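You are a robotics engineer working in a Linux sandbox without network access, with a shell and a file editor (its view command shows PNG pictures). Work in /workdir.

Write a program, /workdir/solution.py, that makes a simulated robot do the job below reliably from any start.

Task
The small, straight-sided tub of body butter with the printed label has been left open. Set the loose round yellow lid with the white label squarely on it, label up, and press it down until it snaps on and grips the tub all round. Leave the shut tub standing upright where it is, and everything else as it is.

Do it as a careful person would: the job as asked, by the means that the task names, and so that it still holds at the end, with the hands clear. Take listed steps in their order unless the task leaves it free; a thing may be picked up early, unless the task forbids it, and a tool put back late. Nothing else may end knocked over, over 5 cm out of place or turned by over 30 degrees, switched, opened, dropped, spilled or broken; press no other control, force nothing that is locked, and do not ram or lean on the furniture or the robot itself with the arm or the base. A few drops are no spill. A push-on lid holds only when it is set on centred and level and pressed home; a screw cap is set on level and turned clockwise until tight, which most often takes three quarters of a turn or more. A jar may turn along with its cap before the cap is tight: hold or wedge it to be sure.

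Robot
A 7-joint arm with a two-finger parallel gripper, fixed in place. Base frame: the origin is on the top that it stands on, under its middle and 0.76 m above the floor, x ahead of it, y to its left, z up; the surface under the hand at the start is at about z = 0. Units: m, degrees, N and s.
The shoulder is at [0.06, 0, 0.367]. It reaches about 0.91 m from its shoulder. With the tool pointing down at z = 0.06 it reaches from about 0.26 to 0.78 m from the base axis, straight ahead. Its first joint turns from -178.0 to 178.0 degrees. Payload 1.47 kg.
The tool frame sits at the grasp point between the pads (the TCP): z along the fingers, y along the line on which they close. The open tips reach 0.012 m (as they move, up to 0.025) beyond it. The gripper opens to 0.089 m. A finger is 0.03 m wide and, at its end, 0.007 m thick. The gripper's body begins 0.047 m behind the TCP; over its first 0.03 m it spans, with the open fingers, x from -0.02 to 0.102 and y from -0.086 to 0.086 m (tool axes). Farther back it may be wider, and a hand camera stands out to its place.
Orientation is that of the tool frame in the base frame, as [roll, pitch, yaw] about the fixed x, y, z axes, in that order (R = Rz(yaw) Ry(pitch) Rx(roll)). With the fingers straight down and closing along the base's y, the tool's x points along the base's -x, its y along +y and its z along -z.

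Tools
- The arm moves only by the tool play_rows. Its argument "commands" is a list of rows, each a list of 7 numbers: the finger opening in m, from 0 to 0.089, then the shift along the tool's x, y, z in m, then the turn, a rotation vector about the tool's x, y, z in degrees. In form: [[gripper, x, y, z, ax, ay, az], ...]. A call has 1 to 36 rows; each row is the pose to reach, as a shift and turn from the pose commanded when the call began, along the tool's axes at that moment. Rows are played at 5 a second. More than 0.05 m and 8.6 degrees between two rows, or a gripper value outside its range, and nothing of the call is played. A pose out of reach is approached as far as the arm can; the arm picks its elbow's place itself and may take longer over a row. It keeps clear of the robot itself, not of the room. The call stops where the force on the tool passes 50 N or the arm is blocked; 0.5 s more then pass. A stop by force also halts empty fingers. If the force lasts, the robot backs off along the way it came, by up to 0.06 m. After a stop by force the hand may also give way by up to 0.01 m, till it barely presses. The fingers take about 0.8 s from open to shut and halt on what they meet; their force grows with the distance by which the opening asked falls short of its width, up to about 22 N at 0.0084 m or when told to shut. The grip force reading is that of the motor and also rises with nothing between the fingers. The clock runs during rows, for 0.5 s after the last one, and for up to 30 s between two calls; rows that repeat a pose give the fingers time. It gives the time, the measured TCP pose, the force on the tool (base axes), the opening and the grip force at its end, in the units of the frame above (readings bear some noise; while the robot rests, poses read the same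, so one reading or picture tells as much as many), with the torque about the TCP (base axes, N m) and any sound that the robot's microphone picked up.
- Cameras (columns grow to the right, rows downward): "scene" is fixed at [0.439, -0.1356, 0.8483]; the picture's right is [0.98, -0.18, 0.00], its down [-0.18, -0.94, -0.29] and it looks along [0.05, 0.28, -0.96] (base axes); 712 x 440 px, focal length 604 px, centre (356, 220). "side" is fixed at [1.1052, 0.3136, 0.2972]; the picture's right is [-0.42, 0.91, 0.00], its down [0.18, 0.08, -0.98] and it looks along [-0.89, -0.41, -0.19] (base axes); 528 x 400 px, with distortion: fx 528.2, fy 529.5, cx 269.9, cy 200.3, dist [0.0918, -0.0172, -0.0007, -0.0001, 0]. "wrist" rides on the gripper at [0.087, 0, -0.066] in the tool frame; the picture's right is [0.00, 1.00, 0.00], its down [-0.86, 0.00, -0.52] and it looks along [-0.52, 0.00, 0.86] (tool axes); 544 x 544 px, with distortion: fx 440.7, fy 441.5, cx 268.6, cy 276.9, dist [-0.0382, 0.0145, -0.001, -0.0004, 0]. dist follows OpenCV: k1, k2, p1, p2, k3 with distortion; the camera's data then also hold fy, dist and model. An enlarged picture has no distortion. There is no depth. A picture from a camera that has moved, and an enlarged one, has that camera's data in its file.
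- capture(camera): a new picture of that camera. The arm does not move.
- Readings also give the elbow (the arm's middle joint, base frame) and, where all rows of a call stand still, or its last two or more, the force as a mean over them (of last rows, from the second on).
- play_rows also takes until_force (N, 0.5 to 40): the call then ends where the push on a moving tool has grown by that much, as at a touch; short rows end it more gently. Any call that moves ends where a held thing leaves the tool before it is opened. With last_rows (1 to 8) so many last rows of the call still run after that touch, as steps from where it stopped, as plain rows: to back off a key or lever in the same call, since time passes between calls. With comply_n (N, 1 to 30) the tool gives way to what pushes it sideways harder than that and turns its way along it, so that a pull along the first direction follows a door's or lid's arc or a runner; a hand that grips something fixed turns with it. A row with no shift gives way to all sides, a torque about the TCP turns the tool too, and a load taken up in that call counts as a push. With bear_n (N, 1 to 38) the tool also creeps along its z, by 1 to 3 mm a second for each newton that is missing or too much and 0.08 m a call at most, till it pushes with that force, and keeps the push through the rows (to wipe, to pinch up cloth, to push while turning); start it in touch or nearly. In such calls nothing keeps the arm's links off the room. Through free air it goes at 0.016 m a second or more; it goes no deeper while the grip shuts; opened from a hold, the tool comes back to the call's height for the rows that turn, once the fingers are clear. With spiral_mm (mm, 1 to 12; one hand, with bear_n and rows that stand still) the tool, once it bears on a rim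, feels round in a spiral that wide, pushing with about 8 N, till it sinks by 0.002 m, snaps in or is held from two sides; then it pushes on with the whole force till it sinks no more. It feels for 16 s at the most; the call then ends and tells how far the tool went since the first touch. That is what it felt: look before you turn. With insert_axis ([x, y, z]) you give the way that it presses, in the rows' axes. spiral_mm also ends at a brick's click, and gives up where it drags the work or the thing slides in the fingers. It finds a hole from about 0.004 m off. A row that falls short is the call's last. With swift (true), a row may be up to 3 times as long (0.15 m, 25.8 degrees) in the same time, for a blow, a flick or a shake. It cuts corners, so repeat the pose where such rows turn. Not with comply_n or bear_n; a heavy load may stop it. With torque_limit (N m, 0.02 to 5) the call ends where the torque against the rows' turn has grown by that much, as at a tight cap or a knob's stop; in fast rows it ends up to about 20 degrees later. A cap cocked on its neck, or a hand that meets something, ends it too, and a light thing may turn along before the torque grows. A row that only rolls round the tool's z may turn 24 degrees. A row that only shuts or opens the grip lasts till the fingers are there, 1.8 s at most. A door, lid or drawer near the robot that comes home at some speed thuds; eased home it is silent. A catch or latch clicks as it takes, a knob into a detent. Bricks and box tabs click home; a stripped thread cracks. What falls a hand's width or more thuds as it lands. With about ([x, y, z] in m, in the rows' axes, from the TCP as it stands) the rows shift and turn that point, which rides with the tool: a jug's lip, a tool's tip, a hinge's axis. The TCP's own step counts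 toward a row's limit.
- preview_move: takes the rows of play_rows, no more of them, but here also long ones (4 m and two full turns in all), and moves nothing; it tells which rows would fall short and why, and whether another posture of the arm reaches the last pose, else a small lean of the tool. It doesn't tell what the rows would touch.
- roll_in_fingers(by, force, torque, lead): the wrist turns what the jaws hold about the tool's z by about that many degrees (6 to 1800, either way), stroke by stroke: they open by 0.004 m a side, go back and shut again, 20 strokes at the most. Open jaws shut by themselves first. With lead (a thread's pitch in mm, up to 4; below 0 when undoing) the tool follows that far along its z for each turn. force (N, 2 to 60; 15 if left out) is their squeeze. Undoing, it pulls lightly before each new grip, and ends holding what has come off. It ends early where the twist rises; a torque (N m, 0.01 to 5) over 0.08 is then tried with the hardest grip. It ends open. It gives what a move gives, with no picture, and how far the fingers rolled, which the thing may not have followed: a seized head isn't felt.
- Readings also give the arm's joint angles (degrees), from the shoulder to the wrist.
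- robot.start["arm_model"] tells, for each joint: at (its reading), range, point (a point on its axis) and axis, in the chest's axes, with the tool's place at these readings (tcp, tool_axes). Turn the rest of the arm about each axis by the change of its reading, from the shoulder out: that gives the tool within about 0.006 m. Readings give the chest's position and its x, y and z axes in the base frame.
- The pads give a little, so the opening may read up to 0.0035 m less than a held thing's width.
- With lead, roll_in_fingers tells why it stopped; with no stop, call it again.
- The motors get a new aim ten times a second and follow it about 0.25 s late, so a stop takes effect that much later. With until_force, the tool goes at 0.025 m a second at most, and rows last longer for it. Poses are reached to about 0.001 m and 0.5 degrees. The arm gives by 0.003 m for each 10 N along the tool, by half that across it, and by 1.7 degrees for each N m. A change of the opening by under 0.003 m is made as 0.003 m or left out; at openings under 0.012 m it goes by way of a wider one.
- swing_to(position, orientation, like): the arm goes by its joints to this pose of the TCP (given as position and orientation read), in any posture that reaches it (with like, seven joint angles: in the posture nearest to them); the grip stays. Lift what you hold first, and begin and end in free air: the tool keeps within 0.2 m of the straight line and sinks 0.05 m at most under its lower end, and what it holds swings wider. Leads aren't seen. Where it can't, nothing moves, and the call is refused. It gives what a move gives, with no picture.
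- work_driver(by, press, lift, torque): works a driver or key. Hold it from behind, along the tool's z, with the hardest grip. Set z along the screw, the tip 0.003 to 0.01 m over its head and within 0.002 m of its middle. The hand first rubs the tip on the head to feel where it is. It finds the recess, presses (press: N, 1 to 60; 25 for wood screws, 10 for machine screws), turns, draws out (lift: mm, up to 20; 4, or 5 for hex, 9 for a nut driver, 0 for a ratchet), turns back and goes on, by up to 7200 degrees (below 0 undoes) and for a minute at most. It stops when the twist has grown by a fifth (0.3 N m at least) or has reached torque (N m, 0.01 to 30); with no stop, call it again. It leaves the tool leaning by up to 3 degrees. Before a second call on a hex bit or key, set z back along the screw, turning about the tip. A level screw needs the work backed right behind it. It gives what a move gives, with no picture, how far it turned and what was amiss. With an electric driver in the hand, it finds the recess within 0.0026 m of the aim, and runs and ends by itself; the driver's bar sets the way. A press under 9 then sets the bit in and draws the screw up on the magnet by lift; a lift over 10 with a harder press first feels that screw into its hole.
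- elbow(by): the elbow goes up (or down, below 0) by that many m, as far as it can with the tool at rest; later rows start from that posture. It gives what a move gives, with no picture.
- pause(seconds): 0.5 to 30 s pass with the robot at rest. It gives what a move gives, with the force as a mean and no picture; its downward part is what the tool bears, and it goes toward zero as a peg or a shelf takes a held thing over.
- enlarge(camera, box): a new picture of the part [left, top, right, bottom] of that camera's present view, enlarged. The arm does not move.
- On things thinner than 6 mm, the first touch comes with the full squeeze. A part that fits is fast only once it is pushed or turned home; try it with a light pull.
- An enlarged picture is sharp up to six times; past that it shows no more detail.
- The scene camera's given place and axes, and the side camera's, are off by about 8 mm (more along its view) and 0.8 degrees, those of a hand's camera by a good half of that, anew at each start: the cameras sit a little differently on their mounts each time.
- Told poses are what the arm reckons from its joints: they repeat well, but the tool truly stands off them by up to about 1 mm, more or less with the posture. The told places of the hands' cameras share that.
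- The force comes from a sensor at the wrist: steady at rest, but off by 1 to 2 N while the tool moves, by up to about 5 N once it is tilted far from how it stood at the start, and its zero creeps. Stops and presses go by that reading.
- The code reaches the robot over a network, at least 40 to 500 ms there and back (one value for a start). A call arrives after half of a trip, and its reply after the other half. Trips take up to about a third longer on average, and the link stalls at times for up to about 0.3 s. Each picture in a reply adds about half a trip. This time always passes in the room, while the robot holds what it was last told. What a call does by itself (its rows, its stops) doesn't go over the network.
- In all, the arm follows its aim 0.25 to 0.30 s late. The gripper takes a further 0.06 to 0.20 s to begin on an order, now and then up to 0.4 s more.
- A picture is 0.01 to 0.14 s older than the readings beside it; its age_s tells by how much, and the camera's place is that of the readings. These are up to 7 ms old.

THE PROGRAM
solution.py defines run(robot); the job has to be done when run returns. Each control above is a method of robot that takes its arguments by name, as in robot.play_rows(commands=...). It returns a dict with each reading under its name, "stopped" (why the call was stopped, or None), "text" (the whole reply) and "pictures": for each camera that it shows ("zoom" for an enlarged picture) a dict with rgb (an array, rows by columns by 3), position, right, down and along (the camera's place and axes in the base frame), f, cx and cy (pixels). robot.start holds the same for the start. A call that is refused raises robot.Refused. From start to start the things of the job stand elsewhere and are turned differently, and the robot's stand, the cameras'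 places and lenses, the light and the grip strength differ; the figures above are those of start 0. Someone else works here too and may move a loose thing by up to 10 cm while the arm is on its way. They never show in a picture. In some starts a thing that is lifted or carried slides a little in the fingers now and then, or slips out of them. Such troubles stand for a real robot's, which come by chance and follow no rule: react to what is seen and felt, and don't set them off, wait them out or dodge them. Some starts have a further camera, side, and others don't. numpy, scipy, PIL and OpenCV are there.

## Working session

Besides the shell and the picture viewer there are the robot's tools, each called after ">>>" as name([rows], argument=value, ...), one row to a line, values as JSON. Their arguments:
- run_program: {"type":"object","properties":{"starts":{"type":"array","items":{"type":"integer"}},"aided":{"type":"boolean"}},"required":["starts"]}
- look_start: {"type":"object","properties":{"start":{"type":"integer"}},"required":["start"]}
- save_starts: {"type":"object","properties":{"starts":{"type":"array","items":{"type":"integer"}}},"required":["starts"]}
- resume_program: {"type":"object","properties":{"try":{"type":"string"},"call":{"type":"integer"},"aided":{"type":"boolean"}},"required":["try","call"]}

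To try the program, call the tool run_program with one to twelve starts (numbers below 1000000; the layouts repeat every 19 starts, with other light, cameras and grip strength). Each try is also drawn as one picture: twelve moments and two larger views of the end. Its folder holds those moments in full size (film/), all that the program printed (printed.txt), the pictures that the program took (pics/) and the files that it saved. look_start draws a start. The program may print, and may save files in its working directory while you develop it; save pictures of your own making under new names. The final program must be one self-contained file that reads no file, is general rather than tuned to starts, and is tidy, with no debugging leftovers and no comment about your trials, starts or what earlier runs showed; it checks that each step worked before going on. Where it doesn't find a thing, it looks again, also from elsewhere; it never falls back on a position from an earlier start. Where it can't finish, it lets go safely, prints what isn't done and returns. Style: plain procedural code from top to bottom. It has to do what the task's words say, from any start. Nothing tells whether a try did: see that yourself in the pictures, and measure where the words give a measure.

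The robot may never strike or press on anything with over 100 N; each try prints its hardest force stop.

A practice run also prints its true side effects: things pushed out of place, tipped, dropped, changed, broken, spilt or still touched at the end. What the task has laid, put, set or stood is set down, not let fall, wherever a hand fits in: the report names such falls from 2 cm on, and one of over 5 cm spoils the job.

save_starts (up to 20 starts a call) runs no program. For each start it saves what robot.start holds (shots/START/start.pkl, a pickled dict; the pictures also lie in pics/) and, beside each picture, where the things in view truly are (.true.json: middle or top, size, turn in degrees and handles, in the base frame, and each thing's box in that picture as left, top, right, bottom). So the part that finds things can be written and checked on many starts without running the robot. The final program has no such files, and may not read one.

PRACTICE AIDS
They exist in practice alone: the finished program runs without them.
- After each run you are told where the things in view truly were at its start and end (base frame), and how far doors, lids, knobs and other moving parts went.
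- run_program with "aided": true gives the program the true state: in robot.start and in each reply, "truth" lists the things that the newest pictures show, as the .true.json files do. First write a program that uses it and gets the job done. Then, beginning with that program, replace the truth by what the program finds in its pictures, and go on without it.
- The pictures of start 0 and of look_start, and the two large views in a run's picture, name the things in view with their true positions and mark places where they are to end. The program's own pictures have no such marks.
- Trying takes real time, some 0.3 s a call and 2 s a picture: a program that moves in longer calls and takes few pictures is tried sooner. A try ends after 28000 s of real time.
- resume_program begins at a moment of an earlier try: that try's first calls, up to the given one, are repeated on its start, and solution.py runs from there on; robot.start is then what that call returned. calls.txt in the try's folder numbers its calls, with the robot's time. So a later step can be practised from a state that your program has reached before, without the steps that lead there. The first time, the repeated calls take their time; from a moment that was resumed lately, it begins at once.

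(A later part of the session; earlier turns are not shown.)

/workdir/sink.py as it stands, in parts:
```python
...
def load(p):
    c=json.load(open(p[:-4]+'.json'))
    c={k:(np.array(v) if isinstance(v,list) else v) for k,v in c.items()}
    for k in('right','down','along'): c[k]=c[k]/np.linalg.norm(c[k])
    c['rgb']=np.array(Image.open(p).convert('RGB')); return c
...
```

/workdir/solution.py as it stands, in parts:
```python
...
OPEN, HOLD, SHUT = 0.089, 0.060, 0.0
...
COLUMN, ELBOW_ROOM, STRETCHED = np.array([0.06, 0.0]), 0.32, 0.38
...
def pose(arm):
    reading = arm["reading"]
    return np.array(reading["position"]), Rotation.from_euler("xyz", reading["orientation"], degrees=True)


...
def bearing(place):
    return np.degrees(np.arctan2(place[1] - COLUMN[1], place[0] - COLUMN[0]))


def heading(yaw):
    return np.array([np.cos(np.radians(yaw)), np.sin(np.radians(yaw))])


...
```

```bash
cd /workdir && python - <<'E'
import pickle,glob,numpy as np,os
seen=set()
for d in sorted(glob.glob('runs/0[2-6]*/log.pkl'),reverse=True):
    s=int(d.split('start')[1].split('/')[0])
    if s in seen or int(d[5:8])<20: continue
    L=pickle.load(open(d,'rb'))
    if len(L)<55 or L[0][0]!='elbow': continue
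    seen.add(s)
    R=[r for n,w,o,r in L if n!='capture']
    J=np.array([r['joint angles'] for r in R]); E=np.array([r['elbow'] for r in R])
    short=sum('short by' in r['text'] for r in R)
    print(d[5:-8].ljust(14),str(s%19).rjust(2),'after elbow',np.round(J[0,:3]).astype(int).tolist(),'j1 %d..%d j2 %d..%d j3 %d..%d'%(J[:,0].min(),J[:,0].max(),J[:,1].min(),J[:,1].max(),J[:,2].min(),J[:,2].max()),'elbow zmin %.2f'%E[:,2].min(),'short',short)
E
```

```text
068_start7023  12 after elbow [122, 17, -129] j1 120..175 j2 -97..16 j3 -133..-84 elbow zmin 0.32 short 9
062_start7009  17 after elbow [12, 4, 19] j1 0..21 j2 -11..39 j3 -14..18 elbow zmin 0.56 short 0
062_start7007  15 after elbow [-33, 0, 0] j1 -33..55 j2 -12..24 j3 -21..38 elbow zmin 0.61 short 0
062_start7005  13 after elbow [25, 5, 12] j1 8..39 j2 5..45 j3 -23..12 elbow zmin 0.54 short 0
062_start7004  12 after elbow [-47, 16, 59] j1 -46..20 j2 16..67 j3 5..58 elbow zmin 0.43 short 0
062_start7003  11 after elbow [-48, 8, 16] j1 -47..-21 j2 -14..38 j3 16..63 elbow zmin 0.57 short 0
062_start7001   9 after elbow [29, 5, 10] j1 -23..51 j2 -14..24 j3 -4..44 elbow zmin 0.61 short 0
050_start6013   9 after elbow [9, 9, 26] j1 -12..50 j2 -13..24 j3 -6..44 elbow zmin 0.61 short 0
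050_start6011   7 after elbow [60, -13, -29] j1 28..60 j2 -14..23 j3 -32..10 elbow zmin 0.61 short 0
050_start6008   4 after elbow [69, -14, -52] j1 35..132 j2 -13..46 j3 -62..-23 elbow zmin 0.54 short 0
049_start5063   9 after elbow [35, 3, 7] j1 7..52 j2 -12..24 j3 -4..25 elbow zmin 0.61 short 0
049_start5044   9 after elbow [56, 2, 6] j1 19..56 j2 -11..23 j3 -14..17 elbow zmin 0.61 short 0
049_start5042   7 after elbow [-68, -16, 50] j1 -95..37 j2 -17..53 j3 1..99 elbow zmin 0.54 short 0
049_start5031  15 after elbow [-40, -14, 28] j1 -39..97 j2 -15..56 j3 -79..35 elbow zmin 0.51 short 0
049_start5025   9 after elbow [-60, -15, 34] j1 -60..38 j2 -17..25 j3 1..57 elbow zmin 0.61 short 0
049_start5023   7 after elbow [47, -30, -21] j1 -28..52 j2 -29..24 j3 -21..46 elbow zmin 0.61 short 0
049_start5012  15 after elbow [44, -20, -26] j1 8..45 j2 -19..22 j3 -25..17 elbow zmin 0.62 short 0
049_start5006   9 after elbow [6, 2, -23] j1 6..53 j2 -12..23 j3 -24..11 elbow zmin 0.61 short 0
049_start5004   7 after elbow [57, -30, -29] j1 17..57 j2 -30..24 j3 -29..13 elbow zmin 0.61 short 0
043_start3809   9 after elbow [-132, -15, 112] j1 -131..-15 j2 -30..21 j3 20..153 elbow zmin 0.60 short 0
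029_start3405   4 after elbow [60, -13, -29] j1 31..65 j2 -13..44 j3 -46..-26 elbow zmin 0.55 short 0
029_start3304  17 after elbow [8, 4, 14] j1 2..29 j2 -11..39 j3 -15..14 elbow zmin 0.56 short 0
025_start8      8 after elbow [44, -14, 6] j1 7..44 j2 -13..35 j3 -18..5 elbow zmin 0.58 short 0
025_start5      5 after elbow [49, -30, -22] j1 17..49 j2 -29..41 j3 -30..-11 elbow zmin 0.55 short 0
025_start2      2 after elbow [49, -15, -49] j1 31..51 j2 -14..51 j3 -54..-32 elbow zmin 0.52 short 0
025_start14    14 after elbow [138, 15, -140] j1 117..175 j2 -70..15 j3 -141..-106 elbow zmin 0.44 short 0
025_start11    11 after elbow [-57, -15, 39] j1 -56..-22 j2 -14..37 j3 21..63 elbow zmin 0.57 short 0
024_start7      7 after elbow [64, -7, 7] j1 24..132 j2 -15..39 j3 -102..17 elbow zmin 0.60 short 2
024_start3      3 after elbow [-46, -14, 28] j1 -46..0 j2 -13..42 j3 22..47 elbow zmin 0.55 short 0
024_start17    17 after elbow [-47, -12, 16] j1 -94..-16 j2 -16..43 j3 16..109 elbow zmin 0.55 short 0
024_start15    15 after elbow [3, 8, 25] j1 -17..104 j2 -14..55 j3 -78..45 elbow zmin 0.51 short 0
024_start12    12 after elbow [-19, 4, -8] j1 -33..26 j2 -17..56 j3 -8..43 elbow zmin 0.49 short 0
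024_start1      1 after elbow [-47, -12, 6] j1 -47..7 j2 -12..45 j3 -3..29 elbow zmin 0.54 short 0
021_start6      6 after elbow [-64, 8, 81] j1 -64..1 j2 -22..48 j3 7..80 elbow zmin 0.53 short 0
021_start0      0 after elbow [-67, 12, 84] j1 -66..-4 j2 11..61 j3 16..83 elbow zmin 0.47 short 0
```

```bash
cd /workdir && cat > fk.py <<'E'
import pickle,glob,numpy as np
from scipy.spatial.transform import Rotation as R
from scipy.optimize import least_squares
M=pickle.load(open('shots/0/start.pkl','rb'))['arm_model']
def fk(q):
    T=np.eye(4); pts=[]
    for k in range(7):
        a=np.array(M['axis'][k]); a/=np.linalg.norm(a); p=np.array(M['point'][k])
        pts.append(T[:3,:3]@p+T[:3,3]+[0,0,.367])
        r=R.from_rotvec(a*np.radians(q[k]-M['at'][k])).as_matrix()
        A=np.eye(4); A[:3,:3]=r; A[:3,3]=p-r@p; T=T@A
    return T[:3,:3]@M['tcp']+T[:3,3]+[0,0,.367], T[:3,:3]@np.array(M['tool_axes']).T, pts
def canon(p):
    b=np.degrees(np.arctan2(p[1],p[0]-.06))
    f=lambda x:np.r_[fk([b,x[0],0,x[1],0,x[2],0])[0]-p,fk([b,x[0],0,x[1],0,x[2],0])[1][:2,2]*.2]
    x=least_squares(f,[0,130,50]).x
    return np.array([b,x[0],0,x[1],0,x[2],0])
if __name__=='__main__':
    for p in ([.44,0,.28],[.46,0,.28],[.48,0,.28]): print(p,np.round(canon(np.array(p))))
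    seen=set()
    for d in sorted(glob.glob('runs/0[2-6]*/log.pkl'),reverse=True):
        s=int(d.split('start')[1].split('/')[0]); L=pickle.load(open(d,'rb'))
        if s in seen or L[0][0]!='elbow' or len(L)<55: continue
        seen.add(s); r=L[0][3]; q=np.array(r['joint angles']); p=np.array(r['position']); c=canon(p)
        P=[fk(q+(c-q)*t) for t in np.linspace(0,1,30)]
        dev=max(np.linalg.norm(x[0]-p) for x in P); zmin=min(x[0][2] for x in P); E=np.array([x[2][3] for x in P])
        if dev>0.03: print(s,np.round(q).astype(int).tolist(),np.round(c).astype(int).tolist(),'dev %.3f zmin %.3f (from %.3f) elbow r max %.2f'%(dev,zmin,p[2],np.hypot(E[:,0]-.06,E[:,1]).max()))
E
python fk.py
```

```text
[0.44, 0, 0.28] [  0. -14.   0. 140.   0.  54.   0.]
[0.46, 0, 0.28] [  0. -10.   0. 136.   0.  54.   0.]
[0.48, 0, 0.28] [  0.  -6.   0. 132.   0.  54.   0.]
7023 [122, 17, -129, 133, 15, 58, 163] [-4, -10, 0, 134, 0, 57, 0] dev 0.085 zmin 0.214 (from 0.295) elbow r max 0.07
3809 [-132, -15, 112, 122, 18, 54, 151] [-16, 6, 0, 122, 0, 52, 0] dev 0.075 zmin 0.254 (from 0.254) elbow r max 0.11
14 [138, 15, -140, 132, 11, 60, 171] [0, -12, 0, 132, 0, 59, 0] dev 0.087 zmin 0.226 (from 0.310) elbow r max 0.06Traceback (most recent call last):
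  File "/workdir/fk.py", line 23, in <module>
    if s in seen or L[0][0]!='elbow' or len(L)<55: continue
                    ~^^^
IndexError: list index out of range
```

```bash
cd /workdir && cat core_v9.py > exp21.py && cat >> exp21.py <<'E'


# ---- experiment: swing to the upright posture
def run(robot):
    arm={"robot":robot,"reading":robot.start,"grip":OPEN,"camera error":np.zeros(6),"lid":None,"tub":None,"bad yaws":[]}
    def st(t):
        r=arm['reading']; print(t,r['time'],r['position'],r['orientation'],np.round(r['joint angles']).astype(int).tolist(),r['elbow'],r.get('stopped'))
    st('start')
    arm['reading']=robot.elbow(by=0.2); st('elbow')
    here=pose(arm)[0]; a=bearing(here)
    try:
        arm['reading']=robot.swing_to(position=np.r_[COLUMN+0.42*heading(a),0.30].tolist(),orientation=[180,0,a],like=[a,0,0,130,0,55,0]); st('swing')
        print([l for l in arm['reading']['text'].split('\n') if l.split(':')[0] not in arm['reading']])
    except robot.Refused as e: print('refused',e)
E
cp exp21.py solution.py
```

```text
(no output)
```

>>> run_program(starts=[7023,14,44,77,3809,72])

```text
start 7023: the program ran to its end; ended at 6 s after 2 calls; force stops 0; side effects: none; picture: runs/069_start7023/film.png
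truly, at the start (base frame, m): body butter middle [0.638, 0.329, 0.025], turned 150.0 degrees; lid middle [0.6, 0.02, 0.005], turned 0.0 degrees; highlighter middle [0.35, 0.256, 0.008], turned 172.0 degrees; highlighter middle [0.324, 0.25, 0.008], turned 177.0 degrees; highlighter middle [0.298, 0.244, 0.008], turned -178.0 degrees; sponge middle [0.18, 0.17, 0.013]
truly, at the end (base frame, m): body butter middle [0.638, 0.329, 0.025], turned 150.0 degrees; lid middle [0.6, 0.02, 0.005], turned 0.0 degrees; highlighter middle [0.35, 0.256, 0.008], turned 172.0 degrees; highlighter middle [0.324, 0.25, 0.008], turned 177.0 degrees; highlighter middle [0.298, 0.244, 0.008], turned -178.0 degrees
start 0.0 [0.4624, -0.03, 0.295] [-180.0, 0.0, -179.9] [85, 60, -109, 129, 55, 84, 132] [0.1311, 0.2381, 0.5298] None
elbow 1.8 [0.462, -0.0298, 0.2949] [-180.0, 0.0, -179.9] [122, 17, -130, 133, 15, 58, 163] [0.0659, 0.0671, 0.657] None
swing 6.0 [0.4787, -0.0309, 0.3001] [179.8, 0.1, -4.4] [-4, -8, 0, 130, 0, 58, 0] [0.0731, -0.0009, 0.6639] None
[]

start 14: the program ran to its end; ended at 7 s after 2 calls; force stops 0; side effects: none; picture: runs/069_start14/film.png
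truly, at the start (base frame, m): body butter middle [0.557, 0.335, 0.025], turned -28.0 degrees; lid middle [0.55, 0.02, 0.005], turned 0.0 degrees; highlighter middle [0.3, 0.256, 0.008], turned 172.0 degrees; highlighter middle [0.274, 0.25, 0.008], turned 177.0 degrees; highlighter middle [0.248, 0.244, 0.008], turned -178.0 degrees
truly, at the end (base frame, m): body butter middle [0.557, 0.335, 0.025], turned -28.0 degrees; lid middle [0.55, 0.02, 0.005], turned 0.0 degrees; highlighter middle [0.3, 0.256, 0.008], turned 172.0 degrees; highlighter middle [0.274, 0.25, 0.008], turned 177.0 degrees; highlighter middle [0.248, 0.244, 0.008], turned -178.0 degrees
start 0.0 [0.4629, 0.0031, 0.3102] [180.0, 0.0, -179.9] [89, 61, -111, 127, 55, 88, 136] [0.1151, 0.2459, 0.525] None
elbow 2.0 [0.4628, 0.0028, 0.31] [180.0, 0.0, -179.9] [137, 16, -139, 132, 12, 60, 171] [0.054, 0.053, 0.6601] None
swing 6.4 [0.4799, 0.0032, 0.3001] [179.8, -0.2, 0.5] [1, -8, 0, 130, 0, 57, 0] [0.0719, 0.0001, 0.6639] None
[]

start 44: the program ran to its end; ended at 6 s after 2 calls; force stops 0; side effects: none; picture: runs/069_start44/film.png
truly, at the start (base frame, m): body butter middle [0.59, 0.264, 0.025], turned 145.0 degrees; lid middle [0.55, -0.03, 0.005], turned 0.0 degrees; highlighter middle [0.3, 0.206, 0.008], turned 172.0 degrees; highlighter middle [0.274, 0.2, 0.008], turned 177.0 degrees; highlighter middle [0.248, 0.194, 0.008], turned -178.0 degrees; yellow highlighter cap middle [0.307, 0.251, 0.007], turned 172.0 degrees; pink highlighter cap middle [0.277, 0.246, 0.007], turned 177.0 degrees; green highlighter cap middle [0.247, 0.24, 0.007], turned -178.0 degrees; sponge middle [0.13, 0.12, 0.013]
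truly, at the end (base frame, m): body butter middle [0.59, 0.264, 0.025], turned 145.0 degrees; lid middle [0.55, -0.03, 0.005], turned 0.0 degrees; highlighter middle [0.3, 0.206, 0.008], turned 172.0 degrees; highlighter middle [0.274, 0.2, 0.008], turned 177.0 degrees; highlighter middle [0.248, 0.194, 0.008], turned -178.0 degrees; yellow highlighter cap middle [0.307, 0.251, 0.007], turned 172.0 degrees; pink highlighter cap middle [0.277, 0.246, 0.007], turned 177.0 degrees
start 0.0 [0.4431, -0.0258, 0.2928] [-180.0, 0.0, 180.0] [-99, 55, 112, 133, -51, 80, -142] [0.071, -0.2343, 0.5501] None
elbow 1.5 [0.443, -0.0254, 0.2927] [-179.9, -0.1, 180.0] [-139, 19, 138, 137, -15, 58, -172] [0.038, -0.0649, 0.657] None
swing 5.7 [0.4787, -0.0275, 0.3002] [179.9, 0.2, -3.6] [-3, -8, 0, 130, 0, 58, 0] [0.074, -0.0009, 0.664] None
[]

start 77: the program ran to its end; ended at 6 s after 2 calls; force stops 0; side effects: none; picture: runs/069_start77/film.png
truly, at the start (base frame, m): body butter middle [0.613, 0.069, 0.025], turned -148.0 degrees; lid middle [0.55, -0.03, 0.005], turned 0.0 degrees; highlighter middle [0.3, 0.206, 0.008], turned 172.0 degrees; highlighter middle [0.274, 0.2, 0.008], turned 177.0 degrees; highlighter middle [0.248, 0.194, 0.008], turned -178.0 degrees
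truly, at the end (base frame, m): body butter middle [0.613, 0.069, 0.025], turned -148.0 degrees; lid middle [0.55, -0.03, 0.005], turned 0.0 degrees; highlighter middle [0.3, 0.206, 0.008], turned 172.0 degrees; highlighter middle [0.274, 0.2, 0.008], turned 177.0 degrees; highlighter middle [0.248, 0.194, 0.008], turned -178.0 degrees
start 0.0 [0.4612, -0.0422, 0.322] [179.9, 0.1, -180.0] [82, 60, -112, 126, 53, 88, 131] [0.14, 0.2341, 0.5331] None
elbow 1.7 [0.4608, -0.0425, 0.3217] [179.9, 0.0, 179.9] [127, 17, -137, 130, 13, 63, 163] [0.059, 0.0613, 0.658] None
swing 5.8 [0.4778, -0.0446, 0.3002] [180.0, 0.1, -6.1] [-5, -8, -1, 130, 0, 58, 0] [0.0729, -0.002, 0.6642] None
[]

start 3809: the program ran to its end; ended at 6 s after 2 calls; force stops 0; side effects: none; picture: runs/069_start3809/film.png
truly, at the start (base frame, m): body butter middle [0.31, 0.071, 0.025], turned 98.0 degrees; sponge middle [0.424, -0.17, 0.013]; face cloth middle [0.603, -0.326, 0.003], its own corners [[0.777, -0.321, 0.007], [0.613, -0.16, 0.003], [0.445, -0.326, 0.004], [0.61, -0.487, 0.003]], 100% lying open; highlighter middle [0.288, -0.139, 0.008], turned -43.0 degrees; highlighter middle [0.266, -0.125, 0.008], turned -48.0 degrees; green highlighter cap middle [0.257, -0.172, 0.007], turned -43.0 degrees; highlighter middle [0.243, -0.11, 0.008], turned -53.0 degrees; pink highlighter cap middle [0.231, -0.155, 0.007], turned -48.0 degrees; small white dish middle [0.271, -0.323, 0.015], turned 135.0 degrees; yellow highlighter cap middle [0.207, -0.137, 0.007], turned -53.0 degrees; cotton bud box lid middle [0.41, -0.453, 0.018], turned 143.0 degrees; cotton bud box middle [0.41, -0.453, 0.009], turned 143.0 degrees; cotton bud middle [0.408, -0.454,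 0.007], turned 143.0 degrees; cotton bud middle [0.405, -0.461, 0.007], turned 143.0 degrees; cotton bud middle [0.4, -0.465, 0.007], turned 143.0 degrees
truly, at the end (base frame, m): body butter middle [0.31, 0.071, 0.025], turned 98.0 degrees; sponge middle [0.424, -0.17, 0.013]; highlighter middle [0.288, -0.139, 0.008], turned -43.0 degrees; highlighter middle [0.266, -0.125, 0.008], turned -48.0 degrees; highlighter middle [0.243, -0.11, 0.008], turned -53.0 degrees; green highlighter cap middle [0.257, -0.172, 0.007], turned -43.0 degrees; pink highlighter cap middle [0.231, -0.155, 0.007], turned -48.0 degrees; face cloth middle [0.603, -0.326, 0.003], its own corners [[0.777, -0.321, 0.007], [0.613, -0.16, 0.003], [0.445, -0.326, 0.004], [0.61, -0.487, 0.003]], 100% lying open; yellow highlighter cap middle [0.207, -0.137, 0.007], turned -53.0 degrees; small white dish middle [0.271, -0.323, 0.015], turned 135.0 degrees; cotton bud box lid middle [0.41, -0.453, 0.018], turned 143.0 degrees; white earphone case lid middle [0.124, -0.194, 0.021], turned to -0.0 degrees (shut 0.0, open 115.0)
truly, parts that move: white earphone case lid turns from 0 (shut) to 115 (open) degrees: -0 at the start, -0 to -0 on the way, -0 at the end
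start 0.0 [0.5175, -0.1323, 0.2541] [180.0, 0.0, -180.0] [-122, -60, 85, 117, 61, 81, 122] [0.2349, 0.186, 0.519] None
elbow 1.6 [0.5175, -0.132, 0.2545] [180.0, 0.0, -180.0] [-131, -15, 112, 122, 18, 54, 151] [0.1599, 0.0411, 0.644] None
swing 5.4 [0.4634, -0.1161, 0.2996] [-180.0, -0.1, -15.9] [-16, -8, -1, 130, 0, 58, 0] [0.0719, -0.004, 0.6642] None
[]

start 72: the program ran to its end; ended at 6 s after 2 calls; force stops 0; side effects: none; picture: runs/069_start72/film.png
truly, at the start (base frame, m): body butter middle [0.396, 0.042, 0.025], turned -122.0 degrees; sponge middle [0.424, -0.24, 0.013]; highlighter middle [0.288, -0.21, 0.008], turned -43.0 degrees; highlighter middle [0.266, -0.195, 0.008], turned -48.0 degrees; highlighter middle [0.243, -0.181, 0.008], turned -53.0 degrees; face cloth middle [0.603, -0.396, 0.003], its own corners [[0.777, -0.391, 0.007], [0.613, -0.23, 0.003], [0.445, -0.396, 0.004], [0.61, -0.558, 0.003]], 100% lying open; green highlighter cap middle [0.257, -0.243, 0.007], turned -43.0 degrees; pink highlighter cap middle [0.231, -0.226, 0.007], turned -48.0 degrees; small white dish middle [0.343, -0.385, 0.015], turned 135.0 degrees; yellow highlighter cap middle [0.207, -0.208, 0.007], turned -53.0 degrees; top left drawer unit drawer middle [0.582, -0.318, -0.149], slid to -0.0 (shut 0.0, open 0.485)
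truly, at the end (base frame, m): body butter middle [0.396, 0.042, 0.025], turned -122.0 degrees; sponge middle [0.424, -0.24, 0.013]; highlighter middle [0.288, -0.21, 0.008], turned -43.0 degrees; highlighter middle [0.266, -0.195, 0.008], turned -48.0 degrees; highlighter middle [0.243, -0.181, 0.008], turned -53.0 degrees; green highlighter cap middle [0.257, -0.243, 0.007], turned -43.0 degrees; pink highlighter cap middle [0.231, -0.226, 0.007], turned -48.0 degrees; yellow highlighter cap middle [0.207, -0.208, 0.007], turned -53.0 degrees; small white dish middle [0.343, -0.385, 0.015], turned 135.0 degrees; face cloth middle [0.603, -0.396, 0.003], its own corners [[0.777, -0.391, 0.007], [0.613, -0.23, 0.003], [0.445, -0.396, 0.004], [0.61, -0.558, 0.003]], 100% lying open
truly, parts that move: top left drawer unit drawer slides from 0 (shut) to 485 (open) mm: -0 at the start, -0 to -0 on the way, -0 at the end
start 0.0 [0.5172, -0.1323, 0.2527] [-180.0, 0.1, 179.9] [-121, -59, 85, 118, 60, 80, 123] [0.235, 0.186, 0.5211] None
elbow 1.9 [0.5173, -0.1326, 0.2525] [-180.0, 0.1, 179.9] [-134, -14, 115, 122, 16, 53, 152] [0.1589, 0.0331, 0.6459] None
swing 6.2 [0.4633, -0.1168, 0.3001] [179.9, 0.0, -16.2] [-17, -8, 1, 130, 0, 58, 0] [0.0729, -0.0029, 0.6638] None
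[]
```

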